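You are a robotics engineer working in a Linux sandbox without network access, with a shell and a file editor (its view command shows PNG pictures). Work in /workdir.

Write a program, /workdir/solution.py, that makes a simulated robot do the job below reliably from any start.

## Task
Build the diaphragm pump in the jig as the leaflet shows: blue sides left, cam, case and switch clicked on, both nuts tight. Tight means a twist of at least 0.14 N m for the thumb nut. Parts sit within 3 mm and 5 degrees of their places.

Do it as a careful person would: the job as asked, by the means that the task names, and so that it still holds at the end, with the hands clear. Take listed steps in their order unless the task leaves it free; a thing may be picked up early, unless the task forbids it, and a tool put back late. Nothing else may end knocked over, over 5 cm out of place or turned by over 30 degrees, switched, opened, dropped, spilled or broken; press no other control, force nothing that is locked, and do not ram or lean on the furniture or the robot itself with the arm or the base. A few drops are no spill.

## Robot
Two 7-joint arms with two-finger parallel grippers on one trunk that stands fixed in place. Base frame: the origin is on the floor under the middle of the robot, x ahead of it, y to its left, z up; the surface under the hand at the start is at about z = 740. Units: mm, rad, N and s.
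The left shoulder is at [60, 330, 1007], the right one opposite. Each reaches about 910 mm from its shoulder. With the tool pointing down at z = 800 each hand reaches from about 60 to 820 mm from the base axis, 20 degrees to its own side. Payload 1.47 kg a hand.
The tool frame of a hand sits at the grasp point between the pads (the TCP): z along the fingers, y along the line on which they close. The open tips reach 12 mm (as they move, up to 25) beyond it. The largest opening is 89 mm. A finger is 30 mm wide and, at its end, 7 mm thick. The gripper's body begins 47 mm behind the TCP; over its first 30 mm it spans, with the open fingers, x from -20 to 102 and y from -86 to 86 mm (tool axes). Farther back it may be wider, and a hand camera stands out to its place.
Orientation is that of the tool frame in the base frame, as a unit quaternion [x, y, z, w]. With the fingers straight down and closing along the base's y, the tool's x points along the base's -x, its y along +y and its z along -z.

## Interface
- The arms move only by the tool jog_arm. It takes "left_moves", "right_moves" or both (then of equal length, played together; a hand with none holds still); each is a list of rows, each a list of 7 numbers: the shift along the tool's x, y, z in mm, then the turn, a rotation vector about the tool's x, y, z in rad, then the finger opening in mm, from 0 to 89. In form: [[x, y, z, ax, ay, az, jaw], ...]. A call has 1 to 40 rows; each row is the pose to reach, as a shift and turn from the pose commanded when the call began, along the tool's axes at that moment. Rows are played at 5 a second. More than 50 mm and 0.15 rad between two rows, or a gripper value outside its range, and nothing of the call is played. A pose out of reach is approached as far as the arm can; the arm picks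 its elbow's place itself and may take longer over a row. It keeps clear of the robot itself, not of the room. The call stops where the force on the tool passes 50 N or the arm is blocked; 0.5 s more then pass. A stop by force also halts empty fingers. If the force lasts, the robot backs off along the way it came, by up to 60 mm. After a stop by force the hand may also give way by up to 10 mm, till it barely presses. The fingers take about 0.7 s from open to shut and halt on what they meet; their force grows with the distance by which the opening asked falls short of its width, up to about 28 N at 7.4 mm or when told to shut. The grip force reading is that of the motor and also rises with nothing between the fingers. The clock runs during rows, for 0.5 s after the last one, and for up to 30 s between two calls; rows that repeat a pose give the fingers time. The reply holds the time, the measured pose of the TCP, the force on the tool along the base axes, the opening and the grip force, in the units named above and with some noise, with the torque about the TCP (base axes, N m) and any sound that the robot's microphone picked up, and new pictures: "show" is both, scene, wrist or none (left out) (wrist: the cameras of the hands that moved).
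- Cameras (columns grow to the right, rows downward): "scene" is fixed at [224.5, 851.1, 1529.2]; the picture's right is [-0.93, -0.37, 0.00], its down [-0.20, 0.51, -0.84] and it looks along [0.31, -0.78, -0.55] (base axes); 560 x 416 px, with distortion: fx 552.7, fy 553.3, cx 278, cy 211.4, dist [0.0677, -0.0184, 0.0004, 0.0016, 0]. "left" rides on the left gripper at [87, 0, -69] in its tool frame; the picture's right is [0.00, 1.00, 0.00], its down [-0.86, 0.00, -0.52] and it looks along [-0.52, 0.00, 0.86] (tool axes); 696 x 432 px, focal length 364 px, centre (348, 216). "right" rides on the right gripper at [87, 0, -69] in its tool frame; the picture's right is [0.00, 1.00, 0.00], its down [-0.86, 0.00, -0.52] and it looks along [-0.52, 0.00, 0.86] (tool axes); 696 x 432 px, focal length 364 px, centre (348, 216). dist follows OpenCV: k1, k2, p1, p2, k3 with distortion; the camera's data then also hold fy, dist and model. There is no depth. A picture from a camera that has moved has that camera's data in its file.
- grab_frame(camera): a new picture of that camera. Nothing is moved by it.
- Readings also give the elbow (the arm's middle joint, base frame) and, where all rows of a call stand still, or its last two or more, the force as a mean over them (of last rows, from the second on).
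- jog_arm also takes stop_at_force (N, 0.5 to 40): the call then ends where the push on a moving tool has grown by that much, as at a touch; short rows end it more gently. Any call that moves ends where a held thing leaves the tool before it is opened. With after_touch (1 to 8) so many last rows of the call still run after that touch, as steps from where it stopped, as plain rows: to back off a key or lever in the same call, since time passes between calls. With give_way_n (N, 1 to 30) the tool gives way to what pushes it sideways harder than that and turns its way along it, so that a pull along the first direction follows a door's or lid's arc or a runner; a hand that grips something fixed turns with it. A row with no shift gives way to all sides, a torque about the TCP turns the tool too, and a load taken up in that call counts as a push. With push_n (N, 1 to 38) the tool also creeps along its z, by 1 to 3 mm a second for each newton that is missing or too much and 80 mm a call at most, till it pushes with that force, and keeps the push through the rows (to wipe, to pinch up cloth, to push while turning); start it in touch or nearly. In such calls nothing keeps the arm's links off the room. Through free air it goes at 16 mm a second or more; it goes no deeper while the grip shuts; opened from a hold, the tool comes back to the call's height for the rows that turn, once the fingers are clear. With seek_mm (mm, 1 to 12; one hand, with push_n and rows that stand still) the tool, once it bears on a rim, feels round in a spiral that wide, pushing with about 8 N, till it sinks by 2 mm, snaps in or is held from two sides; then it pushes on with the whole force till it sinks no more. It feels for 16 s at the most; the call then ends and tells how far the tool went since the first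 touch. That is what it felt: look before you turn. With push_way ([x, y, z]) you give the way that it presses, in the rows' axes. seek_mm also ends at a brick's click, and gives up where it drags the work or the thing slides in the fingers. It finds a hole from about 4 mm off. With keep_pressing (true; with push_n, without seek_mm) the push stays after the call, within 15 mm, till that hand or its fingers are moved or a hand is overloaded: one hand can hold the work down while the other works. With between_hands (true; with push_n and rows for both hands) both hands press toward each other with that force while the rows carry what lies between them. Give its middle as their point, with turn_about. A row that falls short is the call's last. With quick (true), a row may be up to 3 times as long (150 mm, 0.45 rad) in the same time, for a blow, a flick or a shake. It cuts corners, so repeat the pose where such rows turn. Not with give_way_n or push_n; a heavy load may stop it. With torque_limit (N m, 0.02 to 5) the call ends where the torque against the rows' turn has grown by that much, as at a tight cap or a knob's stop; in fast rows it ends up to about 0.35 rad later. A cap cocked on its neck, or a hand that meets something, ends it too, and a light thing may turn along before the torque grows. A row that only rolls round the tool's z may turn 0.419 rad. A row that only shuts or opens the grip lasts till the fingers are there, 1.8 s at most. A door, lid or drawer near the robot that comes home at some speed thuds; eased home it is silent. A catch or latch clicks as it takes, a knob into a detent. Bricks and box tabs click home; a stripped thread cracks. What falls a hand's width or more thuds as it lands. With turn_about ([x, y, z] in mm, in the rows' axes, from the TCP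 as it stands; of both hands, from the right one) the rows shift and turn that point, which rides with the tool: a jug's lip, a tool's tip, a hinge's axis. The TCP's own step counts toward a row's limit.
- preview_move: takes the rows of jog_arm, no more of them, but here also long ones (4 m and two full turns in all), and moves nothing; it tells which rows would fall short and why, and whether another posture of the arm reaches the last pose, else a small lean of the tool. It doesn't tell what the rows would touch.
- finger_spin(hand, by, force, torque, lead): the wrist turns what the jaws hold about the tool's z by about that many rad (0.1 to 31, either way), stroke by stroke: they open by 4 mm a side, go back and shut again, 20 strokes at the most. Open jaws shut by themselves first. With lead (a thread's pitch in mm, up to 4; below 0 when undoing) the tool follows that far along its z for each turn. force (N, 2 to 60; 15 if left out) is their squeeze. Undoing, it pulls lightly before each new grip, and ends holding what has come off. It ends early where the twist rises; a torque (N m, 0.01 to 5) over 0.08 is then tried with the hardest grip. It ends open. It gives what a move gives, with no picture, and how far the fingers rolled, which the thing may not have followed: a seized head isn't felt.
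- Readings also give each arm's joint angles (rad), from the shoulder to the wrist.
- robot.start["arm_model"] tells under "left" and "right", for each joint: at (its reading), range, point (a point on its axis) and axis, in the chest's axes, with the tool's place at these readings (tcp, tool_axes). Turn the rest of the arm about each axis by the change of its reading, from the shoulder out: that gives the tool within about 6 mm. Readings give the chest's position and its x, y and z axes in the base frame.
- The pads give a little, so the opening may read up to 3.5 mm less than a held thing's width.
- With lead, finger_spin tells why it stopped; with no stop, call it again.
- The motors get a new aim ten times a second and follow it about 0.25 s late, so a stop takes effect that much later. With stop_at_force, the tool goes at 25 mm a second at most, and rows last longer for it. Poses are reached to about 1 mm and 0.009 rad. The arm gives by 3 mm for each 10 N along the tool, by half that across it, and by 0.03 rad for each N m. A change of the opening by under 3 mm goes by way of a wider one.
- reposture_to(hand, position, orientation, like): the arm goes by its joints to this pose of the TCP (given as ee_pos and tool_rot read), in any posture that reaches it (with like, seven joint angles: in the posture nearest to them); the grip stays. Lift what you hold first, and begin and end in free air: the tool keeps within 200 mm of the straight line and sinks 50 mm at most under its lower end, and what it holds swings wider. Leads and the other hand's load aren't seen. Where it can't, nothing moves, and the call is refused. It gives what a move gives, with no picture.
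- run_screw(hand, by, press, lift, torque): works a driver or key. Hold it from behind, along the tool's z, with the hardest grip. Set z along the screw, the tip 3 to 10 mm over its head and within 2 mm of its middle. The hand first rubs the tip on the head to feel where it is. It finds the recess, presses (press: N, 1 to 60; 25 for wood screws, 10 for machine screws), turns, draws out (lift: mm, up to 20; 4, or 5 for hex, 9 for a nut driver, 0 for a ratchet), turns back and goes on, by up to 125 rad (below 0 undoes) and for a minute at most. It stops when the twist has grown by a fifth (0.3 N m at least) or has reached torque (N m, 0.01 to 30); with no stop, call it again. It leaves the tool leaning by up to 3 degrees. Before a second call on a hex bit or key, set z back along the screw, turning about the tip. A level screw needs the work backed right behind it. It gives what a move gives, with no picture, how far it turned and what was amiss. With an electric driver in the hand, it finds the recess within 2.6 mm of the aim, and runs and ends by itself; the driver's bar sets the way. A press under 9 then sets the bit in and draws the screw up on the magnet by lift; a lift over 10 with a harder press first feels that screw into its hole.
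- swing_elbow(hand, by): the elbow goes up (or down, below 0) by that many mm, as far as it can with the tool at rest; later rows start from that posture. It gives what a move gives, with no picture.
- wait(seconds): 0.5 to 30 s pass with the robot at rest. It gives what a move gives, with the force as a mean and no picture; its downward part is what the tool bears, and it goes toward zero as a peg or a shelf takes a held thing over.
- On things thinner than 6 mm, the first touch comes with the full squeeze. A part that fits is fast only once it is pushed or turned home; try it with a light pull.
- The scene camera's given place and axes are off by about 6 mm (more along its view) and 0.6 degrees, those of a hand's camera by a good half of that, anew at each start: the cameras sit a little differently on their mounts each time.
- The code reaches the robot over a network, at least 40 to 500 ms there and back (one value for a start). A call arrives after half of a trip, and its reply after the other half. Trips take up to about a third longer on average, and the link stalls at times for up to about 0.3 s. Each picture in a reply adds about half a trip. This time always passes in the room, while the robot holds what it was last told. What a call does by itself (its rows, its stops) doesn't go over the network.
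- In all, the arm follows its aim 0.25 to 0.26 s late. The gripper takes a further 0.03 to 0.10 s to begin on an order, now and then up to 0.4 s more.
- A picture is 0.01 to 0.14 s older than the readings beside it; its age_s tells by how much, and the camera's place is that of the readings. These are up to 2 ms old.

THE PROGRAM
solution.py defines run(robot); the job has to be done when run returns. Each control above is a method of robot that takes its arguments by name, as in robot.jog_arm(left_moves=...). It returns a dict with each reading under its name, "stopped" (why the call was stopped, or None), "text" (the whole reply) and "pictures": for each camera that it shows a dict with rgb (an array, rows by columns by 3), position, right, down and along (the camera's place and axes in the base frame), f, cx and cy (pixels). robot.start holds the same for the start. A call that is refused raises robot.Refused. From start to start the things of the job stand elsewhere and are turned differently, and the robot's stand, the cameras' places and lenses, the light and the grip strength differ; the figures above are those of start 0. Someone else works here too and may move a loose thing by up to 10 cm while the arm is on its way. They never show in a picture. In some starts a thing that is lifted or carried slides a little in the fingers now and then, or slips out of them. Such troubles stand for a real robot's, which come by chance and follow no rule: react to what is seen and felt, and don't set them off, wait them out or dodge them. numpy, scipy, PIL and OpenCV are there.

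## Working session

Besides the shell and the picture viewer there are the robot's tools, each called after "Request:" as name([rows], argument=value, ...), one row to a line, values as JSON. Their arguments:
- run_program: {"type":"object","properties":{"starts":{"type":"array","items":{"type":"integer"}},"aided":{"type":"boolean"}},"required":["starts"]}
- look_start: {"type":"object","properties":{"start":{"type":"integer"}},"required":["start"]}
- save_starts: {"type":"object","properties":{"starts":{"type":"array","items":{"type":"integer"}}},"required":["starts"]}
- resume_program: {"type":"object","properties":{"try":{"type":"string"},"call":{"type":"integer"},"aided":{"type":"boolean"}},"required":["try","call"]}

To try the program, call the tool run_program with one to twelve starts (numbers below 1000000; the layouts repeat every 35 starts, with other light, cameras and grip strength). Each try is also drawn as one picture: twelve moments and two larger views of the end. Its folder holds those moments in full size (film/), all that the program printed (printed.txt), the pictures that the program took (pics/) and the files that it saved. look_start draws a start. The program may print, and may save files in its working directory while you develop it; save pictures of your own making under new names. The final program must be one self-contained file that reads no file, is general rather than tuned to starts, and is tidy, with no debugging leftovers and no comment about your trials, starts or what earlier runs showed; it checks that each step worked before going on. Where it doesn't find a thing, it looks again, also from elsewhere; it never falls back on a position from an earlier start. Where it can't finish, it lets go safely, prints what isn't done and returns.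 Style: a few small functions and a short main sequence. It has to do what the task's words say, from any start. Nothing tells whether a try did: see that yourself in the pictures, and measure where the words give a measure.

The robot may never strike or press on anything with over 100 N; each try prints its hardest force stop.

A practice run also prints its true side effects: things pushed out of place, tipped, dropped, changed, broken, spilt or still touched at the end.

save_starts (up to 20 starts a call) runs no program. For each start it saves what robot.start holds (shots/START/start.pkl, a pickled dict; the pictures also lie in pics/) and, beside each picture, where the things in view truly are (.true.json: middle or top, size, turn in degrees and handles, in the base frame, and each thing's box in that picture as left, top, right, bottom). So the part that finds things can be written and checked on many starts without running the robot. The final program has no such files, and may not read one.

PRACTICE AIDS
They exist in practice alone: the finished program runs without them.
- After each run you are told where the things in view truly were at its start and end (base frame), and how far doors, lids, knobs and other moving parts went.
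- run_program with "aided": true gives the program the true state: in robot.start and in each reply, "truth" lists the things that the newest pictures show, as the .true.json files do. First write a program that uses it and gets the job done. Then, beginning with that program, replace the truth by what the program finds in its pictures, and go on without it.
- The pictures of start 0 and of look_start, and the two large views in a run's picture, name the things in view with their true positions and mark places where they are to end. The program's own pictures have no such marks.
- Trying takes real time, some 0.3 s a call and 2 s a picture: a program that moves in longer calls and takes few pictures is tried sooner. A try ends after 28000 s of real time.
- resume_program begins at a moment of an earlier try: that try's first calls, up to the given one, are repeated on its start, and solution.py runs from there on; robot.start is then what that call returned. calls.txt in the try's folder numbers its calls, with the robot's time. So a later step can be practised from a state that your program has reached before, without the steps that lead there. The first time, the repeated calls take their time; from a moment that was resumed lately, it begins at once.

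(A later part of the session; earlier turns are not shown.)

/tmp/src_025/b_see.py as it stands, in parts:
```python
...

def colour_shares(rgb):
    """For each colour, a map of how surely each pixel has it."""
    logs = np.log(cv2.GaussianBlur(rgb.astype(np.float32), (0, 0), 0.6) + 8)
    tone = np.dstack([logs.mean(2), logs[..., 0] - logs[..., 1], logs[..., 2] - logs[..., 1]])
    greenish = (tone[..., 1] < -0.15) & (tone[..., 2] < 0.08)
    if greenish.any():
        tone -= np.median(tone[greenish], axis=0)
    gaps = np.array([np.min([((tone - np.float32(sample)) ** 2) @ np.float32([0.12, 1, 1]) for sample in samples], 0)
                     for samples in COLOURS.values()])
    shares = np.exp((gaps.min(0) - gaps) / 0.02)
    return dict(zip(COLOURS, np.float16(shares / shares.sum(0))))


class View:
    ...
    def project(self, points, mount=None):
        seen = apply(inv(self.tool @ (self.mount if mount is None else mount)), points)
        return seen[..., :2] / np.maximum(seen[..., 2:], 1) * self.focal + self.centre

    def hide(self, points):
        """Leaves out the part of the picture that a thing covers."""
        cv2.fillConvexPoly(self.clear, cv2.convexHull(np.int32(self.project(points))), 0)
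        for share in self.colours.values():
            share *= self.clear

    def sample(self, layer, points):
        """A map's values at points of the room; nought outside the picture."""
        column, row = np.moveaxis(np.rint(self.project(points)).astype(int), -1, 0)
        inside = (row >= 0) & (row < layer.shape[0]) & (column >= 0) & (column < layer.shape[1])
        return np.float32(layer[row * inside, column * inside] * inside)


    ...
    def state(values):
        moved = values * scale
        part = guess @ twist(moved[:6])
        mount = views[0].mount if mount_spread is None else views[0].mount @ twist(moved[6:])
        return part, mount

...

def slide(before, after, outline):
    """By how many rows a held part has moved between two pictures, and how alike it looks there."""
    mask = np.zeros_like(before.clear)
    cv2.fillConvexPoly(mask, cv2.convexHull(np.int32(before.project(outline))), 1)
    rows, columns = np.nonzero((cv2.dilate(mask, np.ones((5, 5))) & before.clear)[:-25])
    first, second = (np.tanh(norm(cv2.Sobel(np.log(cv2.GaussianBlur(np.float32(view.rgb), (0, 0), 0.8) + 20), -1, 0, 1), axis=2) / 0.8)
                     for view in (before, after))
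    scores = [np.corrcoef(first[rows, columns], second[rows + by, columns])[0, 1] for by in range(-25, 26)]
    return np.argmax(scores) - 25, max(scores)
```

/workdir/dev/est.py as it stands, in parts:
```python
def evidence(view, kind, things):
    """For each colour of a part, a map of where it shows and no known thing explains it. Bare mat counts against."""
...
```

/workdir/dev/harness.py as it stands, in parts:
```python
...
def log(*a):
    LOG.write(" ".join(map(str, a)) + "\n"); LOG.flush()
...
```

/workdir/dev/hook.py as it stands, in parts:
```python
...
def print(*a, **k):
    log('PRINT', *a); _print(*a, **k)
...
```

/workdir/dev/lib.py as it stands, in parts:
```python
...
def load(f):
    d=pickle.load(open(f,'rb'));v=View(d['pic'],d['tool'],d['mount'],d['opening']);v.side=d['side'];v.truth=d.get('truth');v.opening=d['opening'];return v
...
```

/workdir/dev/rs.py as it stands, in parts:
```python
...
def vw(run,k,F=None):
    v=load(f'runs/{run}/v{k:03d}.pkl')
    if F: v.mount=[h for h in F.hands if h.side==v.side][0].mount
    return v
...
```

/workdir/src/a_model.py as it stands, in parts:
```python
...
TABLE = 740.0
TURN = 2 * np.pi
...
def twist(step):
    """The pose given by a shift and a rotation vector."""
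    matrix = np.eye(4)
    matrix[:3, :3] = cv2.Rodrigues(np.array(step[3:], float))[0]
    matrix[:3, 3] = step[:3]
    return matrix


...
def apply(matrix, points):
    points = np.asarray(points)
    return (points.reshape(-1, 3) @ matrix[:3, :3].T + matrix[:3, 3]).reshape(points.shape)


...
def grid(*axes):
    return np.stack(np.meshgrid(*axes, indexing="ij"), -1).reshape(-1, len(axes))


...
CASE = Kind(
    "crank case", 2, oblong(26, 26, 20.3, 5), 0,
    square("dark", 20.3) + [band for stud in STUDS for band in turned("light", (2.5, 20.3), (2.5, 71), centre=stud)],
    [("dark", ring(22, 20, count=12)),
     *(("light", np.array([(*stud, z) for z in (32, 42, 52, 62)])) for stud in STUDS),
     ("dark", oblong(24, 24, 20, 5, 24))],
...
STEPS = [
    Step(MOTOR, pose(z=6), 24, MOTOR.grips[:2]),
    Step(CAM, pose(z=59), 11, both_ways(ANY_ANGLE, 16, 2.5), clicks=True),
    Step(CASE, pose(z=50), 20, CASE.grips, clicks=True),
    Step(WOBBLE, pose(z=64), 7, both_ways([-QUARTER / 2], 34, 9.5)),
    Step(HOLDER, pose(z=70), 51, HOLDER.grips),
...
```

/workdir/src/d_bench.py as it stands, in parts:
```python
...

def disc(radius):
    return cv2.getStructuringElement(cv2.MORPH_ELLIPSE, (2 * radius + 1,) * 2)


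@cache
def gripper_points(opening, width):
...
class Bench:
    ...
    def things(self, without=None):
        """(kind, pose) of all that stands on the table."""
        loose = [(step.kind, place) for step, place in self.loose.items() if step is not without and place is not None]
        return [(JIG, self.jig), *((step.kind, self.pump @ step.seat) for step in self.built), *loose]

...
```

```bash
cd /workdir && cat src/f_work.py
```

```text
# ---------------------------------------------------------------- the work

HOVER = 70
SURVEY = ((440, 220, 0.15, -0.3), (660, 220, 0.15, -0.2), (700, 220, 3.1, 0.5), (680, 30, 2.8, 0.5),
          (570, 40, 2.8, 0.4), (690, 40, 0.15, -0.1), (470, 40, 0.15, -0.3))     # x, y, roll and lean of each look
ROUND_THE_JIG = ((250, 0.2, 0), (180, 0.2, 0.3), (180, 0.9, 0), (190, 1.8, -0.2), (230, 1.8, 0.2), (180, 3, 0))
FEELING = np.r_[np.zeros((1, 3)), ring(1, 0, count=6), ring(2, 0, count=10)]      # where a seat is felt for


class Fitter:
    """The two hands at the bench."""

    def __init__(self, robot):
        self.hands = [Hand(robot, side) for side in ("left", "right")]
        self.bench, self.busy = Bench(), None

    def go(self, hand, goal, opening=None, load=25.0):
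        """Takes a hand to the goal, with its load clear of all things and the other hand at rest."""
        if self.busy not in (None, hand):
            self.busy.travel(self.busy.rest)
        self.busy = hand
        top = TABLE + 90 if self.bench.jig is None else self.bench.top_between(hand.aim, goal)
        hand.travel(goal, top + load + 12, opening)

    def look_at(self, hand, target, distance, roll, lean=0.0):
        lowest = TABLE + 100 if self.bench.jig is None else self.bench.top_between(pose(*target), pose(*target)) + 35
        while hand.facing(target, distance, roll, lean)[2, 3] < lowest:
            distance += 5
        self.go(hand, hand.facing(target, distance, roll, lean), 89)
        return hand.look()

    def sweep(self, turn=0.0):
        """Pictures of the whole table, one after the other, each with its hand."""
        for hand, (x, y, roll, lean) in product(self.hands, SURVEY):
            yield hand, self.look_at(hand, np.array([x, y * hand.sign, TABLE]), 320, roll + turn, lean)

    def survey(self):
        """Finds the jig, sets the cameras right by it, maps the table and finds the parts."""
        for turn in (0, 1.2):
            seen = list(self.sweep(turn))
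            places = grid(np.arange(400, 800, 3), np.arange(-300, 300, 3))
            finds = [find for _, view in seen for find in detect(view, JIG, places)]
            score, guess = max(finds, key=lambda find: find[0], default=(0, None))
            if score > 0.4:
                break
        else:
            raise Trouble("the jig was not found")
        jigs = [self.calibrate(hand, guess) for hand in self.hands[::-1]]
        self.bench.jig = self.bench.pump = pose(*(jigs[0] + jigs[1])[:2, 3] / 2, TABLE, yaw_of(jigs[0] + jigs[1]))
        for hand, view in seen:
            view.mount = hand.mount
        self.bench.chart([view for _, view in seen])
        self.bench.update([view for _, view in seen])

    def calibrate(self, hand, guess):
        """Finds from pictures of the jig how the hand's camera sits, and returns the jig's pose."""
        for turn in (0, 0.4, 0.8):
            views = [self.look_at(hand, guess[:3, 3] + (0, 0, 25), distance, roll + turn, lean) for distance, roll, lean in ROUND_THE_JIG]
            jig, mount, met = fit(views, JIG.edges, guess, [8, 8, 1, 0.003, 0.003, 0.1], [4, 4, 4, 0.008, 0.008, 0.008],
                                  reaches=(12, 8, 6, 4, 3, 2, 1.5))
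            trace_("calibrate", hand.side, untwist(jig), untwist(inv(hand.given_mount) @ mount) * (1, 1, 1, 1e3, 1e3, 1e3), met)
            if met > 0.33:
                hand.mount = mount
                return jig
        raise Trouble(f"the {hand.side} camera did not get a clear sight of the jig")

    def search(self, step):
        """Looks round the busy hand, and then over the whole table, till the part is found."""
        hand, below = self.busy, np.r_[self.busy.tool[:2, 3], TABLE]
        nearby = ((hand, self.look_at(hand, below, 280, roll, lean)) for roll, lean in ((3, 0.4), (0.8, -0.2)))
        for _, view in chain(nearby, self.sweep(), self.sweep(1.2)):
            self.bench.update([view])
            if self.bench.loose[step] is not None:
                return
        raise Trouble(f"the {step.kind.name} was not found")

    def locate(self, step, view, guess):
        """The exact pose of a loose part that should stand near the guess, or None."""
        starts, found = [guess], self.bench.find(step, [view], guess, 8)
        if found is not None:
            starts.append(min((found @ turn for turn in step.kind.turns), key=lambda turned: abs(yaw_of(inv(guess) @ turned))))
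        fits = [fit([view], step.kind.edges, start, spread(step.kind, 2, 0.1, 0.001), reaches=(6, 4, 3, 2, 1.5)) for start in starts]
        place, _, met = max(fits, key=lambda result: result[2])
        trace_("hover", untwist(inv(guess) @ place), [round(float(f[2]), 2) for f in fits])
        return pose(*place[:2, 3], TABLE, yaw_of(place)) if met > 0.33 else None

    def approach(self, step):
        """Brings a hand over the part and makes sure of its place; returns the plan for it."""
        for _ in range(6):
            if self.bench.loose[step] is None:
                self.search(step)
            hold, goal = plan(self.hands, self.bench, step)
            hand, tool = hold.hand, hold.place @ hold.tool
            trace_("plan", step.kind.name, hand.side, untwist(hold.place)[[0, 1, 5]], "roll", hand.roll(tool), "lean", tilt_of(tool), "cost", hold.cost, "goal", goal is not None and untwist(goal)[[0, 1, 5]])
            self.go(hand, hand.within_reach(raised(tool, HOVER)), hold.width + SPARE)
            view = hand.look()
            self.bench.update([view])
            self.bench.loose[step] = place = self.locate(step, view, hold.place)
            if place is not None and abs(yaw_of(inv(hold.place) @ place)) < 0.15:
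                hold.place = place
                return hold, goal
        raise Trouble(f"the {step.kind.name} is not where it seemed to be")

    def take(self, step, hold):
        """Shuts the fingers on the part and notes how it lies in them."""
        hand, tool = hold.hand, hold.place @ hold.tool
        if hand.lower(raised(tool, step.kind.height), 6) or hand.lower(tool, 6):
            raise Trouble(f"the fingers met something on the way to the {step.kind.name}")
        hand.settle(tool, 0.8)
        hand.set_opening(hold.width - 12)
        hold.view = hand.look()
        place, _, met = fit([hold.view], step.kind.edges, hold.place, spread(step.kind, 1, 0.2, 0.005), reaches=(5, 3, 2, 1.5))
        trace_("taken", untwist(inv(hold.place) @ place), met, hand.width)
        if not hand.holds(hold.width) or met < 0.22:
            self.let_go(hold)
            raise Trouble(f"the fingers missed the {step.kind.name}")
        self.bench.loose[step], hold.tool = None, inv(place) @ hold.view.tool

    def check_grip(self, step, hold, rows_allowed):
        """Checks that the part has not slid in the fingers."""
        rows, alike = slide(hold.view, hold.hand.look(), apply(hold.view.tool @ inv(hold.tool), step.kind.outline))
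        trace_("carried", rows, alike, hold.hand.width)
        if not hold.hand.holds(hold.width) or abs(rows) > rows_allowed or alike < 0.3:
            raise Trouble(f"the {step.kind.name} slid in the fingers")

    def carry(self, step, hold, place):
        """Carries the part to a place in the air."""
        self.go(hold.hand, place @ hold.tool, load=hold.tool[2, 3])
        self.check_grip(step, hold, 2)

    def let_go(self, hold):
        """Takes the load off, opens the fingers and lifts them clear."""
        hand = hold.hand
        hand.aim = raised(hand.tool, np.clip(0.3 * hand.reply[hand.side + "_force"][2], 0, 6))
        hand.set_opening(hold.width + SPARE)
        hand.rise(HOVER)

    def set_down(self, step, hold, place):
        """Stands the part on the table."""
        hand, tool = hold.hand, place @ hold.tool
        if apart(hand.tool, tool) > 4:
            self.go(hand, raised(tool, 15), load=hold.tool[2, 3] + 5)
        hand.lower(raised(tool, -2), 3)
        self.let_go(hold)
        self.bench.loose[step] = place

    def insert(self, step, hold):
        """Lowers the part into its seat, feeling for it where it catches, and clicks it on."""
        hand, seat = hold.hand, self.bench.pump @ step.seat
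        slack = 6.5 if step.kind is NUT else 3.5 if step.clicks else 1.5

        def gap():
            if not hand.holds(hold.width):
                raise Trouble(f"the {step.kind.name} slipped out of the fingers")
            trace_("gap", untwist(inv(seat) @ hand.tool @ inv(hold.tool)), hand.heard)
            return (hand.tool @ inv(hold.tool))[2, 3] - seat[2, 3]

        self.carry(step, hold, raised(seat, step.entry + 5))
        hand.heard.clear()
        height = step.entry + 3
        for shift in FEELING:
            aim = seat @ pose(*shift)
            hand.settle(raised(aim, height) @ hold.tool)
            hand.lower(raised(aim, -1) @ hold.tool, 4)
            if gap() > slack:
                hand.play([hand.aim] * 4, push_n=7)
            if gap() < slack or "snap" in hand.heard:
                break
            height = gap() + 2
            hand.play([raised(hand.tool, 3.5)] * 2)
            self.check_grip(step, hold, 5)
        else:
            raise Trouble(f"the {step.kind.name} does not go into its seat")
        for force in (8, 13, 18, 23) if step.clicks else ():
            if "snap" not in hand.heard:
                hand.play([hand.aim] * 5, push_n=force)
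                gap()
        if step.clicks and "snap" not in hand.heard:
            raise Trouble(f"the {step.kind.name} did not click on")

    def tighten(self, step, hold):
        """Spins a nut down its stud till it is tight."""
        hand, seat = hold.hand, self.bench.pump @ step.seat
        for _ in range(7):
            hand.note(hand.robot.finger_spin(hand=hand.side, by=13, lead=0.8, torque=0.26))
            hand.aim, why = hand.tool, hand.reply["stopped"] or ""
            if "twist" in why:
                return
            hand.set_opening(hold.width + 10)
            if "nothing" in why:
                raise Trouble("the thumb nut came off its stud")
            hand.settle(hand.upright((*seat[:2, 3], seat[2, 3] + 10 + tip_reach(hold.width)), hand.roll(hand.tool)))
        raise Trouble("the thumb nut does not get tight")

    def inspect(self, step, hand):
        """Tells from two pictures whether the part sits in its seat, and notes how the pump stands now."""
        seat, roll = self.bench.pump @ step.seat, hand.roll(hand.tool)
        height = max(self.bench.top_between(seat, seat) + 30, seat[2, 3] + step.kind.height + 65)
        views = []
        for roll in (roll, roll + (1.4 if roll < 2 else -1.4)):
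            self.go(hand, hand.within_reach(hand.upright((*seat[:2, 3], height), roll)), 89)
            views.append(hand.look())
        seen, _, met = fit(views, step.kind.edges, seat, spread(step.kind, 1.5, 1.5, 0.02), reaches=(8, 6, 4, 3, 2, 1.5))
        off = untwist(inv(self.bench.jig @ step.seat) @ seen)
        trace_("inspect", off * (1, 1, 1, 1e2, 1e2, 1e2), met)
        if met < 0.25 or norm(off[:2]) > 2.8 or not -3.5 < off[2] < 2.2 or norm(off[3:]) > 0.08:
            return False
        for top in [built for built in self.bench.built + [step] if built.kind in (CASE, HOLDER, VALVE_PLATE, HEAD)][-1:]:
            seen, _, met = fit(views, top.kind.edges, self.bench.pump @ top.seat, spread(top.kind, 1.5, 1.5, 0.02))
            trace_("pump", untwist(inv(self.bench.pump @ top.seat) @ seen) * (1, 1, 1, 1e2, 1e2, 1e2), met)
            if met > 0.33:
                self.bench.pump = pose(*seen[:2, 3], TABLE, yaw_of(seen))
        return True

    def fit_on(self, step):
        """Does one step of the leaflet, with more tries where something goes wrong."""
        for _ in range(8):
            hold, goal = self.approach(step)
            try:
                self.take(step, hold)
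                if goal is not None:
                    self.carry(step, hold, raised(goal, 15))
                    self.set_down(step, hold, goal)
                    continue
                self.insert(step, hold)
                if step.kind is NUT:
                    self.tighten(step, hold)
            except Trouble as trouble:
                print(f"Trying again: {trouble}.")
                if hold.hand.holds(hold.width):
                    self.set_down(step, hold, hold.place)
                else:
                    hold.hand.rise(max(1, TABLE + 2 * HOVER - hold.hand.tool[2, 3]))
                continue
            self.let_go(hold)
            if not (self.inspect(step, hold.hand) or self.inspect(step, hold.hand)):
                raise Trouble(f"the {step.kind.name} does not sit right")
            del self.bench.loose[step]
            self.bench.built.append(step)
            return
        raise Trouble(f"the {step.kind.name} could not be fitted")


def run(robot):
    fitter = Fitter(robot)
    try:
        for hand in fitter.hands:
            hand.unfold()
        fitter.survey()
        for step in STEPS:
            fitter.fit_on(step)
        print("The pump is built.")
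    except Trouble as trouble:
        print(f"Stopped: {trouble}.")
    fitter.busy.travel(fitter.busy.rest)
```

```bash
cd /workdir && cat dev/est.py dev/harness.py dev/hook.py dev/b.sh dev/drops.py; cat /tmp/a.py; cat dev/sm.sh
```

```text
def evidence(view, kind, things):
    """For each colour of a part, a map of where it shows and no known thing explains it. Bare mat counts against."""
    shares = {colour: np.float32(share) for colour, share in view.colours.items()}
    bright = np.log(view.rgb.max(2) + np.float32(8))
    shares["black"] = np.clip(cv2.morphologyEx(bright, cv2.MORPH_BLACKHAT, disc(14)) / 0.7, 0, 1) * view.clear
    shares["orange"] += shares["brass"]
    shares["brass"] += shares["light"] / 2
    mat = cv2.dilate(shares["mat"], disc(ER))
    for other, place in things:
        for colour, *loops in other.bands:
            cv2.fillConvexPoly(shares[colour], cv2.convexHull(np.int32(view.project(apply(place, np.concatenate(loops))))), 0)
    return {colour: shares[colour] * (1 - mat) - mat * (colour == kind.colour) for colour, *_ in kind.bands}
ER=int(os.environ.get('ER',1))
def cover(views, maps, kind, turns, shifts):
    colours, points, areas = kind.skin
    points = (points @ turns.transpose(0, 2, 1)) + shifts[:, None]
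    areas = areas @ turns.transpose(0, 2, 1)
    score, total = 0, 0
    for view, gains in zip(views, maps):
        sight = view.eye - shifts
        seen = np.maximum(0, areas @ (sight / norm(sight, axis=1, keepdims=True))[..., None])[..., 0]
        for colour in gains:
            mine = colours == colour
            gain = (seen[:, mine] * view.sample(gains[colour], points[:, mine])).sum(1)
            score += gain
            if colour == kind.colour: total += np.c_[gain, seen[:, mine].sum(1)]
    return score, total[:, 0] / total[:, 1]

def attitude(views, maps, kind, foot, G=0.0):
    random = np.random.default_rng(0)
    def rated(turns, middles):
        turns = turns.as_matrix()
        shifts = np.c_[middles - (turns @ kind.middle)[:, :2], foot[2] - (turns[:, 2] @ kind.points.T).min(1)]
        score, share = cover(views, maps, kind, turns, shifts)
        askew = np.abs(turns[:, 2, 2]) * norm(turns[:, :2, 2], axis=1)
        return score - G * len(views) * kind.radius ** 2 * askew, share, turns, shifts
    def climb(turns, middles, schedule):
        for size, brood, count in schedule:
            parents, wide = np.repeat(np.arange(len(turns)), brood), np.tile(np.arange(brood) > 0, len(turns))[:, None] * size
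            turns = Rotation.from_rotvec(random.normal(0, wide * (0.15, 0.15, 1))) * turns[parents] * Rotation.from_rotvec(random.normal(0, wide * (0,0,.5)))
            middles = middles[parents] + random.normal(0, wide * kind.radius * (0.8, 0.8))
            rating = rated(turns, middles)
            keep = rating[0].reshape(-1, brood).argmax(1) + np.arange(0, len(parents), brood)
            keep = keep[np.argsort(-rating[0][keep])[:count]]
            turns, middles = turns[keep], middles[keep]
        return turns, middles, [x[keep] for x in rating]
    turns = Rotation.from_euler("ZYZ", grid(np.arange(24) / 24, (0, 1/18, 1 / 4, 1 / 3, 1 / 2), np.arange(4 if kind.symmetry else 1) / 8) * TURN)
    turns, middles, _ = climb(turns, np.tile(foot[:2], (len(turns), 1)), [(0.3, 4, 160), (.25, 6, 80), (.2, 8, 40), (.15, 10, 20), (.1, 12, 4)])
    flips = Rotation.from_euler("YZ", grid((0, 1 / 2), np.arange(4) / 4) * TURN)
    turns = Rotation.concatenate([turn * flips for turn in turns])
    turns, middles, (score, share, matrices, shifts) = climb(turns, np.repeat(middles, 8, 0), [(s, 10, 32) for s in np.geomspace(.15, .02, 9)])
    out = []
    for k in range(len(score)):
        place = pose(*shifts[k]); place[:3, :3] = matrices[k]; out.append((score[k], share[k], place))
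    return out


# ---- dev harness
import pickle, io, base64, zlib, time, traceback
np.set_printoptions(precision=2, suppress=True, linewidth=190)
LOG = open('log.txt', 'w')
def log(*a):
    LOG.write(" ".join(map(str, a)) + "\n"); LOG.flush()
class Proxy:
    def __init__(self, robot, n=0):
        self._r, self.n, self.start, self.Refused, self.last, self.truth = robot, n, robot.start, robot.Refused, robot.start, {}
        self.told = set()
    def __getattr__(self, name):
        f = getattr(self._r, name)
        def call(**kw):
            self.n += 1
            r = f(**kw)
            if 'left_ee_pos' in r: self.last = r
            if name == 'grab_frame' and r.get('truth'):
                self.truth = r['truth']
                for t in (self.truth['things'] if isinstance(self.truth, dict) else self.truth)[:12]:
                    key = (t['name'], round(t['centre'][0] / 10), round(t['centre'][1] / 10))
                    if abs(t.get('tilt', 0)) > 8 and key not in self.told and t['name'] in NAMES:
                        self.told.add(key); log('   TRUTH', {k: v for k, v in t.items() if k != 'box'})
            side = kw.get('hand') or ('left' if 'left_moves' in kw else 'right' if 'right_moves' in kw else None)
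            opts = {k: v for k, v in kw.items() if not k.endswith('_moves') and k != 'hand'}
            if side and name not in ('preview_move', 'reposture_to') and (opts or r.get('stopped') or r.get('heard') or VERBOSE):
                extra = [l for l in r['text'].split('\n') if not l.startswith(('left_', 'right_', 'time_s', 'chest', 'left joints', 'right joints'))]
                extra = [l.replace('; the commanded pose is now the measured one', '') for l in extra]
                log(f'   #{self.n} t{r["time_s"]:.0f} {name} {side} {opts} pos', np.array(r[side + '_ee_pos']), 'F', np.array(r[side + '_force']), 'T', np.array(r[side + '_wrist_torque']), 'w', r[side + '_width'], 'g', r[side + '_grasp_force'], '|', ' '.join(extra)[:400])
            return r
        return call
VERBOSE = False
NAMES = ('large motor','wobble plate','diaphragm holder','valve plate','blue inlet valve','red outlet valve','pump head','brass cam','crank case','thumb nut','pressure switch')
_robot = [None]
def save(name, obj):
    named = {id(v): k for k, v in globals().items() if isinstance(v, Kind) or (isinstance(v, type) and v.__module__ == Kind.__module__)}
    named.update({id(st): f'STEPS[{i}]' for i, st in enumerate(STEPS)})
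    class P(pickle.Pickler):
        def persistent_id(self, o):
            return 'robot' if o is _robot[0] else named.get(id(o))
        def reducer_override(self, o):
            if id(type(o)) in named and not isinstance(o, (Kind, Proxy, Step)):
                return type(o).__new__ if False else object.__new__, (type(o),), {k: v for k, v in o.__dict__.items() if k not in ('colours',) or True}
            return NotImplemented
    b = io.BytesIO(); P(b).dump((_robot[0].n, _n[0], obj))
    open(f'st_{name}_{_robot[0].n}.pkl', 'wb').write(zlib.compress(b.getvalue(), 1))
    log(f'== saved {name} at call {_robot[0].n}')
def restore(path):
    class U(pickle.Unpickler):
        def persistent_load(self, k):
            return _robot[0] if k == 'robot' else eval(k, globals())
    _robot[0].n, _n[0], obj = U(io.BytesIO(zlib.decompress(open(path, 'rb').read()))).load()
    return obj
_n = [0]
_look = Hand.look
def _logged_look(self, *a, **k):
    v = _look(self, *a, **k); _n[0] += 1
    pickle.dump(dict(side=self.side, pic=dict(rgb=v.rgb.astype('u1'), f=v.focal, cx=v.centre[0] + .5, cy=v.centre[1] + .5), tool=v.tool, mount=v.mount, opening=self.width, truth=_robot[0].truth), open(f'v{_n[0]:03d}.pkl', 'wb'))
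    log(f'   view {_n[0]} {self.side} call {_robot[0].n}')
    return v
Hand.look = _logged_look
def wrap(robot):
    _robot[0] = Proxy(robot)
    return _robot[0]

_travel = Hand.travel
def _logged_travel(self, goal, *a, **k):
    j0 = self.reply[self.side + '_joint angles']
    try:
        return _travel(self, goal, *a, **k)
    except Trouble:
        log('TRAVEL FAILED', self.side, 'goal', goal[:3, 3], 'roll', self.roll(goal), 'tilt', tilt_of(goal), 'at', self.tool[:3, 3], self.roll(self.tool), tilt_of(self.tool), 'joints', j0, '->', self.reply[self.side + '_joint angles'], self.reply[self.side + '_elbow'], '|', ' '.join(l for l in self.reply['text'].split('\n') if not l.startswith(('left_', 'right_', 'time_s', 'chest'))))
        raise
Hand.travel = _logged_travel

def resume(path, hands=lambda S: S.hands):
    S = restore(path)
    r = _robot[0].wait(seconds=0.5)
    for h in hands(S):
        h.note(r); log('resync', h.side, untwist(inv(h.aim) @ h.tool)); h.aim = h.tool
    return S

def trace_(*a):
    log(f'[{_robot[0].n}]', *[round(float(x), 2) if isinstance(x, (float, np.floating)) else x for x in a])
_print = print
def print(*a, **k):
    log('PRINT', *a); _print(*a, **k)
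_fit_on = Fitter.fit_on
def _saved_fit_on(self, step):
    save(f'step{STEPS.index(step)}', self)
    t = time.process_time()
    _fit_on(self, step)
    log(f'== done {step.kind.name}, cpu {time.process_time() - t:.0f}')
Fitter.fit_on = _saved_fit_on
_run = run
def run(robot):
    try:
        _run(wrap(robot))
    except Exception:
        log(traceback.format_exc()); raise
#!/bin/sh
cd /workdir; cat src/a_model.py src/b_see.py src/c_hand.py src/d_bench.py src/e_plan.py src/f_work.py dev/harness.py dev/hook.py "$@" > solution.py; python -m py_compile solution.py
exec(open('/workdir/dev/rs.py').read())
D=[]
for d in sorted(glob.glob('runs/026_*')):
    for l in open(d+'/log.txt'):
        if l.startswith('DROP'):
            r=json.loads(l[5:]);r['run']=d[5:];r['kind']=STEPS[r['step']].kind;D.append(r)
def shot(i,j,px=200,size=None):
    r=D[i];v=vw(r['run'],r['views'][j]);c=r['last']['centre'];k=r['kind']
    h=int((size or max(k.radius*1.5,k.points[:,2].max()*.8))*364/norm(v.eye-c))
    im=cv2.resize(crop(v,c,h,4),(px,px));cv2.putText(im,f"{i}",(3,14),0,.5,(0,255,255),1);return im
PAL=dict(mat=(0,60,0),light=(255,255,255),dark=(70,70,70),red=(255,0,0),blue=(0,0,255),orange=(255,128,0),brass=(220,220,0),green=(0,255,0))
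def cls(i,j,px=200):
    r=D[i];v=vw(r['run'],r['views'][j]);c=r['last']['centre'];k=r['kind']
    v.rgb=sum(np.float32(v.colours[n])[...,None]*np.float32(PAL[n]) for n in PAL)
    h=int(max(k.radius*1.5,k.points[:,2].max()*.8)*364/norm(v.eye-c))
    return cv2.resize(crop(v,c,h,4),(px,px))
def over(i,j,P,px=200):
    r=D[i];v=vw(r['run'],r['views'][j]);c=r['last']['centre'];k=r['kind']
    h=int(max(k.radius*1.5,k.points[:,2].max()*.8)*364/norm(v.eye-c));sc=max(1,round(px/2/h))
    im=cv2.resize(crop(v,c,h,sc,[(apply(P,k.points),(0,255,255))]),(px,px));cv2.putText(im,f"{i}",(3,14),0,.5,(0,255,255),1);return im
exec(open('/workdir/dev/drops.py').read());exec(open('/workdir/dev/est.py').read())
def tl(P): return np.degrees(np.arccos(np.clip(P[2,2],-1,1)))
G=float(sys.argv[2]);res={};skip={17,19,6,23,38,52,10,11,21,42,14,62,5,72,46,64,32,1,55,58,70,8,25,56,39,41,49,61,2,27,43,63}
for i,r in enumerate(D):
    if i%2!=int(sys.argv[1]) or i in skip: continue
    F=state(r['run'],f"drop{r['step']}");B=F.bench;st=STEPS[r['step']];k=st.kind
    V=[vw(r['run'],j) for j in r['views'][1:]];T=B.things(st);t=time.time()
    M=[evidence(v,k,T) for v in V]
    c=np.array(r['last']['centre']);c0=c+np.random.default_rng(i).normal(0,3,3)
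    if k is CASE:
        g=c+grid(np.arange(-40,41,2),np.arange(-40,41,2),[0]);g[:,2]=760
        c0=g[sum(v.sample(cv2.blur(m['dark'],(41,41)),g) for v,m in zip(V,M)).argmax()]
    o=attitude(V,M,k,np.r_[c0[:2],TABLE],G)
    s,q,P=o[0];alt=[(a,p) for a,_,p in o if p[:3,2]@P[:3,2]<.7][:1]
    pts=apply(P,k.points);ctr=apply(P,(0,0,k.points[:,2].max()/2));res[i]=P
    print(f"{k.name[:10]:10s} {i:2d} true {r['last']['tilt']:3d} est {tl(P):3.0f} d",(ctr-c).round(0),f"q {q:.2f}",*[f"{tl(p):.0f}:{(s-a)/(3*k.radius**2):.2f}" for a,p in alt],f"az {np.degrees(np.arctan2(P[1,2],P[0,2]))-r['last']['yaw']:.0f}",flush=True)
pickle.dump(res,open(f'/tmp/res{sys.argv[1]}.pkl','wb'))
#!/bin/sh
# summary of a batch: sm.sh RUN
for d in /workdir/runs/$1_*; do echo "$(basename $d): done $(grep -c '== done' $d/log.txt)"; grep -n -E 'PRINT|TRUTH|Error|FAILED|pop|thud|crack' $d/log.txt | cut -c1-${2:-170}; done
```

```bash
cd /workdir && cat dev/rs.py dev/x_drop.py; ls shots/3 shots/3/pics; python - <<'E'
import json,glob
for f in glob.glob('shots/3/pics/*scene.true.json'):
    t=json.load(open(f))
    for x in (t['things'] if isinstance(t,dict) else t): print({k:v for k,v in x.items() if k not in('box',)})
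E
```

```text
import os,sys,glob,json
os.chdir('/tmp')
exec(''.join(open(f).read() for f in sorted(glob.glob('/workdir/src/*.py'))+['/workdir/dev/harness.py']))
def trace_(*a): print(*[round(float(x), 2) if isinstance(x, (float, np.floating)) else x for x in a])
class R_: start={};Refused=Exception
wrap(R_())
os.chdir('/workdir');sys.path.insert(0,'dev')
_t=open('dev/lib.py').read();exec(_t[_t.index('from mont'):])
def state(run,name): return restore(glob.glob(f'runs/{run}/st_{name}_*.pkl')[0])
def vw(run,k,F=None):
    v=load(f'runs/{run}/v{k:03d}.pkl')
    if F: v.mount=[h for h in F.hands if h.side==v.side][0].mount
    return v
def chartpic(B):
    H=B.heights(B.things());return np.ascontiguousarray(np.dstack([np.clip(H*3,0,255),B.mat*90,np.clip(H,0,255)+(H>0)*60]).clip(0,255).astype('u1')[::-1,::-1])

def _things(robot):
    t = robot.truth
    return t['things'] if isinstance(t, dict) else t
KN = {MOTOR:'large motor',WOBBLE:'wobble plate',HOLDER:'diaphragm holder',VALVE_PLATE:'valve plate',BLUE_VALVE:'blue inlet valve',RED_VALVE:'red outlet valve',HEAD:'pump head',CAM:'brass cam',CASE:'crank case',NUT:'thumb nut',SWITCH:'pressure switch'}
def _run(robot):
    F = Fitter(robot); B = F.bench
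    rng = np.random.default_rng(int(abs(robot.start['left_ee_pos'][0] * 1000 + robot.start['right_force'][0] * 10)))
    for h in F.hands: h.unfold()
    F.survey()
    save('survey', F)
    for step in [STEPS[i] for i in rng.permutation(12)]:
        try:
            hold, goal = F.approach(step)
            F.take(step, hold)
            hand = hold.hand
            spot = B.free_spots(step)[0]
            lean = rng.uniform(0.0, 1.35) if step.kind.radius > 17.5 and step.kind is not MOTOR else rng.uniform(0, 1.0)
            tool = hand.leaned(hand.upright((*spot[:2, 3], TABLE + rng.uniform(130, 170)), rng.uniform(1.0, 2.2) if lean < .6 else rng.uniform(2.2, 3.2)), lean)
            F.go(hand, tool, load=hold.tool[2, 3] + 20)
            hand.set_opening(89); hand.set_opening(89)
            c = np.r_[spot[:2, 3], TABLE]
            F.look_at(hand, c, 330, 2.5, 0.4)
            ts = [t for t in _things(robot) if t['name'] == KN[step.kind]]
            t = min(ts, key=lambda t: norm(np.array(t['centre'][:2]) - c[:2]))
            c = np.array(t['centre']); B.loose[step] = pose(*c[:2], TABLE)
            ks = [_n[0]]
            for d, roll, lean_ in ((170, 2.6, .45), (150, 1.5, 0), (150, 0.3, -.1)):
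                F.look_at(hand, c, d, roll, lean_); ks.append(_n[0])
            ts = [t for t in _things(robot) if t['name'] == KN[step.kind]]
            t2 = min(ts, key=lambda t: norm(np.array(t['centre'][:2]) - c[:2]))
            import json
            log('DROP', json.dumps(dict(step=STEPS.index(step), lean=round(lean, 2), spot=spot[:2, 3].tolist(), views=ks, first={k: v for k, v in t.items() if k != 'box'}, last={k: v for k, v in t2.items() if k != 'box'})))
            save(f'drop{STEPS.index(step)}', F)
        except Exception as e:
            log('EXC', traceback.format_exc()[-300:])
            if F.busy: F.busy.set_opening(89); F.busy.rise(60)
shots/3:
pics
start.pkl

shots/3/pics:
000_left.json
000_left.png
000_left.true.json
000_right.json
000_right.png
000_right.true.json
000_scene.json
000_scene.png
000_scene.true.json
{'name': 'large motor', 'centre': [708.0, 53.0, 772.0], 'size': [35.0, 30.0, 64.0], 'yaw': 166.0, 'tilt': 0, 'foot_top_z': [740.0, 804.0]}
{'name': 'wobble plate', 'centre': [729.0, 230.0, 748.0], 'size': [34.0, 34.0, 17.0], 'yaw': -8.0, 'tilt': 0, 'foot_top_z': [740.0, 757.0]}
{'name': 'diaphragm holder', 'centre': [418.0, 141.0, 747.0], 'size': [52.0, 52.0, 14.0], 'yaw': 62.0, 'tilt': 0, 'foot_top_z': [740.0, 754.0]}
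{'name': 'valve plate', 'centre': [416.0, -69.0, 746.0], 'size': [52.0, 52.0, 12.0], 'yaw': 150.0, 'tilt': 0, 'foot_top_z': [740.0, 752.0]}
{'name': 'blue inlet valve', 'centre': [500.0, -262.0, 748.0], 'size': [14.0, 14.0, 16.0], 'yaw': -14.0, 'tilt': 0, 'foot_top_z': [740.0, 756.0]}
{'name': 'red outlet valve', 'centre': [726.0, -49.0, 748.0], 'size': [14.0, 14.0, 16.0], 'yaw': 117.0, 'tilt': 0, 'foot_top_z': [740.0, 756.0]}
{'name': 'pump head', 'centre': [797.0, -247.0, 751.0], 'size': [86.0, 52.0, 23.0], 'yaw': -113.0, 'tilt': 0, 'foot_top_z': [740.0, 763.0]}
{'name': 'brass cam', 'centre': [747.0, 145.0, 745.0], 'size': [16.0, 16.0, 11.0], 'yaw': 55.0, 'tilt': 0, 'foot_top_z': [740.0, 751.0]}
{'name': 'crank case', 'centre': [577.0, 163.0, 775.0], 'size': [52.0, 52.0, 71.0], 'yaw': -130.0, 'tilt': 0, 'foot_top_z': [740.0, 811.0]}
{'name': 'thumb nut', 'centre': [536.0, -75.0, 747.0], 'size': [22.0, 22.0, 14.0], 'yaw': 100.0, 'tilt': 0, 'foot_top_z': [740.0, 754.0]}
{'name': 'thumb nut', 'centre': [677.0, -53.0, 747.0], 'size': [22.0, 22.0, 14.0], 'yaw': 175.0, 'tilt': 0, 'foot_top_z': [740.0, 754.0]}
{'name': 'pressure switch', 'centre': [543.0, -227.0, 753.0], 'size': [22.0, 22.0, 26.0], 'yaw': 173.0, 'tilt': 0, 'foot_top_z': [740.0, 766.0]}
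{'name': 'piped intake weight', 'centre': [657.0, 314.0, 757.0], 'size': [21.0, 14.0, 14.0], 'yaw': 90.0, 'tilt': 0, 'foot_top_z': [750.0, 764.0]}
{'name': 'short intake tube', 'centre': [662.0, 365.0, 760.0], 'corners': [[657.0, 325.0, 757.0], [657.0, 325.0, 757.0], [683.0, 392.0, 770.0], [668.0, 389.0, 767.0]], 'top_z': 770.0}
{'name': 'leaded lamp plate', 'centre': [717.0, 355.0, 770.0], 'size': [5.0, 56.0, 34.0], 'yaw': -90.0, 'tilt': 0, 'foot_top_z': [752.0, 787.0]}
{'name': 'piped bottle collar', 'centre': [693.0, 392.0, 770.0], 'size': [27.0, 17.0, 27.0], 'yaw': -90.0, 'tilt': 0, 'foot_top_z': [756.0, 783.0]}
```

View /workdir/start0/pics/000_scene.png

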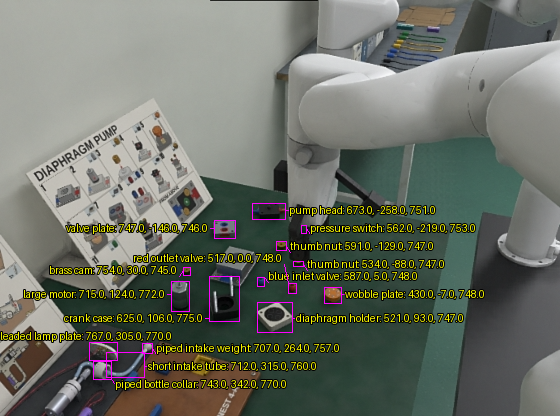

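```bash
cd /workdir && cp -r src /tmp/src_026 && python - <<'E'
import re
p='src/b_see.py';s=open(p).read()
s=s.replace('''def slide(before, after, outline):''','''def evidence(view, kind, things):
    """For each colour of a part, a map of where it shows with no known thing to explain it; mat counts against."""
    shares = {colour: np.float32(share) for colour, share in view.colours.items()}
    brightness = np.log(view.rgb.max(2) + np.float32(8))
    shares["black"] = np.clip(cv2.morphologyEx(brightness, cv2.MORPH_BLACKHAT, disc(14)) / 0.7, 0, 1) * view.clear
    shares["orange"] = shares["brass"] = shares["orange"] + shares["brass"]
    for other, place in things:
        for colour, *loops in other.bands:
            cv2.fillConvexPoly(shares[colour], view.hull(apply(place, np.concatenate(loops))), 0)
    mat = cv2.dilate(shares["mat"], disc(1))
    main = shares[kind.colour] * (1 - mat)
    return {colour: shares[colour] * (1 - mat) - main / 4 for colour, *_ in kind.bands} | {kind.colour: main - mat}


def cover(views, maps, kind, turns, shifts):
    """For each of many poses: the evidence under the part's surface, and the share of its main colour that shows."""
    colours, points, areas = kind.skin
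    points, areas = points @ turns.transpose(0, 2, 1) + shifts[:, None], areas @ turns.transpose(0, 2, 1)
    gains = dict.fromkeys(maps[0], 0)
    main_area = 0
    for view, layers in zip(views, maps):
        sight = view.eye - shifts
        seen = np.maximum(0, areas @ (sight / norm(sight, axis=1, keepdims=True))[..., None])[..., 0]
        main_area += seen[:, colours == kind.colour].sum(1)
        for colour, layer in layers.items():
            gains[colour] += (seen[:, colours == colour] * view.sample(layer, points[:, colours == colour])).sum(1)
    return sum(gains.values()) / len(views), gains[kind.colour] / main_area


def attitude(views, maps, kind, foot):
    """The likeliest pose of a part that lies anyhow at a spot, and the share of its main colour that shows there."""
    random = np.random.default_rng(0)

    def climb(turns, middles, schedule):
        for size, brood, count in schedule:
            parents = np.repeat(np.arange(len(turns)), brood)
            wide = size * (np.arange(len(parents)) % brood > 0)[:, None]
            outer, inner = (Rotation.from_rotvec(random.normal(0, wide * axes)) for axes in ((0.15, 0.15, 1), (0, 0, 0.5)))
            turns, middles = outer * turns[parents] * inner, middles[parents] + random.normal(0, wide * kind.radius * (0.8, 0.8))
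            axes = turns.as_matrix()
            shifts = np.c_[middles - (axes @ kind.middle)[:, :2], foot[2] - (axes[:, 2] @ kind.points.T).min(1)]
            score, share = cover(views, maps, kind, axes, shifts)
            score -= kind.radius ** 2 * (np.abs(axes[:, 2, 2]) * norm(axes[:, :2, 2], axis=1) - 0.03 * axes[:, 2, 2])
            keep = score.reshape(-1, brood).argmax(1) + np.arange(0, len(parents), brood)
            keep = keep[np.argsort(-score[keep])[:count]]
            turns, middles = turns[keep], middles[keep]
        return turns, middles, twist([*shifts[keep[0]], *turns[0].as_rotvec()]), share[keep[0]]

    starts = grid(np.arange(24) / 24, (0, 1 / 18, 1 / 4, 1 / 3, 1 / 2), np.arange(4 if kind.symmetry else 1) / 8)
    turns, middles, *_ = climb(Rotation.from_euler("ZYZ", starts * TURN), np.tile(foot[:2], (len(starts), 1)),
                               [(0.3, 4, 160), (0.25, 6, 80), (0.2, 8, 40), (0.15, 10, 20), (0.1, 12, 4)])
    flips = Rotation.from_euler("YZ", grid((0, 1 / 2), np.arange(4) / 4) * TURN)
    return climb(Rotation.concatenate([turn * flips for turn in turns]), np.repeat(middles, len(flips), 0),
                 [(size, 10, 32) for size in np.geomspace(0.15, 0.02, 9)])[2:]


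def slide(before, after, outline):''')
s=s.replace('''    def hide(self, points):
        """Leaves out the part of the picture that a thing covers."""
        cv2.fillConvexPoly(self.clear, cv2.convexHull(np.int32(self.project(points))), 0)''','''    def hull(self, points):
        return cv2.convexHull(np.int32(self.project(points)))

    def hide(self, points):
        """Leaves out the part of the picture that a thing covers."""
        cv2.fillConvexPoly(self.clear, self.hull(points), 0)''')
s=s.replace("cv2.fillConvexPoly(mask, cv2.convexHull(np.int32(before.project(outline))), 1)","cv2.fillConvexPoly(mask, before.hull(outline), 1)")
s=s.replace('''def colour_shares(rgb):''','''def disc(radius):
    return cv2.getStructuringElement(cv2.MORPH_ELLIPSE, (2 * radius + 1,) * 2)


def colour_shares(rgb):''')
open(p,'w').write(s)
p='src/d_bench.py';s=open(p).read()
s=s.replace('''def disc(radius):
    return cv2.getStructuringElement(cv2.MORPH_ELLIPSE, (2 * radius + 1,) * 2)


''','')
open(p,'w').write(s)
E
cat > /tmp/a.py <<'E'
exec(open('/workdir/dev/drops.py').read())
def tl(P): return np.degrees(np.arccos(np.clip(P[2,2],-1,1)))
res={}
for i,r in enumerate(D):
    if i%2!=int(sys.argv[1]): continue
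    F=state(r['run'],f"drop{r['step']}");B=F.bench;st=STEPS[r['step']];k=st.kind
    V=[vw(r['run'],j) for j in r['views'][1:]];T=B.things(st);t=time.time()
    M=[evidence(v,k,T) for v in V]
    c=np.array(r['last']['centre']);c0=c+np.random.default_rng(i).normal(0,3,3)
    if k is CASE:
        g=c+grid(np.arange(-40,41,2),np.arange(-40,41,2),[0]);g[:,2]=760
        c0=g[sum(v.sample(cv2.blur(m['dark'],(41,41)),g) for v,m in zip(V,M)).argmax()]
    P,q=attitude(V,M,k,np.r_[c0[:2],TABLE])
    ctr=apply(P,(0,0,k.points[:,2].max()/2));res[i]=P
    bad=abs(tl(P)-r['last']['tilt'])>12 or norm((ctr-c)[:2])>3
    print(f"{k.name[:10]:10s} {i:2d} {r['last']['tilt']:3d} {tl(P):3.0f}",(ctr-c).round(0),f"q {q:.2f} ran {norm(c[:2]-r['spot']):.0f}",'BAD'*int(bad),flush=True)
pickle.dump(res,open(f'/tmp/res{sys.argv[1]}.pkl','wb'))
E
export OMP_NUM_THREADS=1 OPENBLAS_NUM_THREADS=1; (python /tmp/a.py 0 > /tmp/o0 2>&1 & python /tmp/a.py 1 > /tmp/o1 2>&1; wait); cat /tmp/o0 /tmp/o1 | sort | sed 's/  */ /g'
```

```text
blue inlet 6 90 90 [ 0. -0. -0.] q 0.90 ran 74 
blue inlet 19 0 17 [2. 4. 2.] q -0.97 ran 126 BAD
blue inlet 23 90 92 [-0. 0. 0.] q 0.86 ran 41 
blue inlet 38 0 2 [ 0. -0. 0.] q 0.80 ran 13 
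blue inlet 52 90 93 [-0. -0. 0.] q 0.81 ran 45 
blue inlet 66 90 90 [-0. 0. 0.] q 0.86 ran 35 
blue inlet 76 0 1 [-0. -1. 0.] q 0.63 ran 56 
cam 2 0 5 [1. 1. 1.] q 0.82 ran 58 
cam 13 180 0 [ 0. 0. -0.] q 0.73 ran 34 BAD
cam 27 0 0 [0. 1. 1.] q 0.77 ran 6 
cam 35 90 90 [ 0. -0. 1.] q 0.76 ran 21 
cam 43 0 6 [0. 0. 1.] q 0.84 ran 63 
cam 48 180 3 [ 0. 1. -0.] q 0.79 ran 81 BAD
cam 63 0 1 [-0. 0. 1.] q 0.85 ran 29 
cam 78 0 3 [0. 1. 1.] q 0.83 ran 27 
crank case 4 95 90 [-0. 2. 2.] q 0.66 ran 35 
crank case 14 0 0 [1. 0. 1.] q 0.61 ran 6 
crank case 30 95 92 [ 1. -3. 2.] q 0.59 ran 27 BAD
crank case 33 123 121 [-1. 0. 0.] q 0.74 ran 66 
crank case 47 95 92 [1. 1. 2.] q 0.70 ran 81 
crank case 62 0 0 [ 0. -0. 1.] q 0.63 ran 20 
crank case 77 95 92 [ 2. -1. 2.] q 0.83 ran 98 
diaphragm 1 0 1 [-0. 0. 1.] q 0.51 ran 73 
diaphragm 31 0 1 [0. 1. 0.] q 0.54 ran 80 
diaphragm 40 159 179 [ 4. 1. -11.] q 0.89 ran 101 BAD
diaphragm 55 0 1 [ 0. -0. 1.] q 0.53 ran 19 
diaphragm 58 0 0 [1. 0. 0.] q 0.54 ran 39 
diaphragm 70 0 1 [ 1. -0. 1.] q 0.54 ran 5 
motor 3 90 89 [-0. 0. 1.] q 0.38 ran 59 
motor 12 90 90 [-0. -1. -0.] q 0.30 ran 32 
motor 26 90 93 [1. 2. 1.] q 0.53 ran 33 
motor 57 90 90 [ 2. -0. 0.] q 0.46 ran 46 
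motor 60 90 90 [ 0. -0. 1.] q 0.42 ran 49 
motor 74 90 90 [ 1. -1. 0.] q 0.53 ran 68 
pressure s 7 0 1 [ 0. -0. 1.] q 0.79 ran 1 
pressure s 17 0 10 [ 1. 17. 2.] q -0.99 ran 327 BAD
pressure s 24 90 90 [0. 0. 0.] q 0.81 ran 76 
pressure s 37 90 90 [-0. -1. -0.] q 0.82 ran 154 
pressure s 45 90 90 [0. 0. 0.] q 0.83 ran 111 
pressure s 54 90 90 [ 2. -1. -0.] q 0.81 ran 83 
pressure s 65 0 0 [0. 0. 1.] q 0.80 ran 1 
pressure s 68 90 89 [-0. -0. 0.] q 0.81 ran 39 
pump head 22 0 1 [ 0. -1. 1.] q 0.85 ran 18 
pump head 39 0 1 [ 1. -2. 1.] q 0.85 ran 34 
pump head 41 0 0 [ 2. -1. 1.] q 0.80 ran 9 
pump head 49 0 1 [0. 1. 1.] q 0.83 ran 71 
pump head 61 0 0 [1. 0. 1.] q 0.82 ran 55 
pump head 75 0 0 [ 1. -0. 1.] q 0.88 ran 56 
red outlet 10 90 90 [-0. 0. -0.] q 0.96 ran 15 
red outlet 11 90 90 [1. 0. 0.] q 0.72 ran 20 
red outlet 21 90 90 [-0. -0. 0.] q 0.93 ran 20 
red outlet 32 90 89 [-0. -0. 0.] q 0.41 ran 109 
red outlet 42 90 91 [-0. -0. 0.] q 0.91 ran 78 
red outlet 50 90 90 [-0. 0. 0.] q 0.91 ran 37 
red outlet 73 0 1 [ 0. -0. 0.] q 0.89 ran 46 
thumb nut 0 0 1 [0. 0. 0.] q 0.87 ran 20 
thumb nut 9 180 179 [ 0. -0. 0.] q 0.84 ran 43 
thumb nut 15 90 90 [ 0. 0. -0.] q 0.76 ran 31 
thumb nut 18 90 93 [-0. 0. 0.] q -0.09 ran 103 
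thumb nut 20 180 178 [-0. 1. 0.] q 0.79 ran 55 
thumb nut 28 0 0 [-0. -0. 0.] q 0.84 ran 11 
thumb nut 34 0 0 [0. 0. 0.] q 0.84 ran 5 
thumb nut 36 180 180 [ 0. -1. 0.] q 0.81 ran 33 
thumb nut 51 0 179 [ 1. -0. 0.] q 0.76 ran 5 BAD
thumb nut 59 180 179 [ 1. -0. 0.] q 0.82 ran 42 
thumb nut 69 180 179 [0. 0. 0.] q 0.80 ran 45 
thumb nut 71 90 90 [ 0. -0. -0.] q 0.95 ran 41 
valve plat 8 0 2 [0. 0. 1.] q 0.66 ran 7 
valve plat 25 0 0 [ 0. -1. 0.] q 0.62 ran 44 
valve plat 44 19 1 [ 3. 1. -7.] q 0.62 ran 72 BAD
valve plat 56 0 1 [ 0. -0. 1.] q 0.64 ran 32 
valve plat 67 30 0 [ 4. -4. -14.] q 0.63 ran 63 BAD
valve plat 72 0 1 [1. 0. 0.] q 0.63 ran 3 
wobble pla 5 0 1 [-0. 0. 1.] q 0.87 ran 27 
wobble pla 16 180 180 [ 1. -1. 1.] q 0.99 ran 74 
wobble pla 29 0 0 [0. 0. 1.] q 0.86 ran 18 
wobble pla 46 0 1 [0. 1. 1.] q 0.67 ran 99 
wobble pla 53 180 180 [ 0. -0. 1.] q 1.00 ran 74 
wobble pla 64 0 1 [ 1. -1. 1.] q 0.24 ran 71 
wobble pla 79 0 0 [-0. 0. 1.] q 0.86 ran 28 
```

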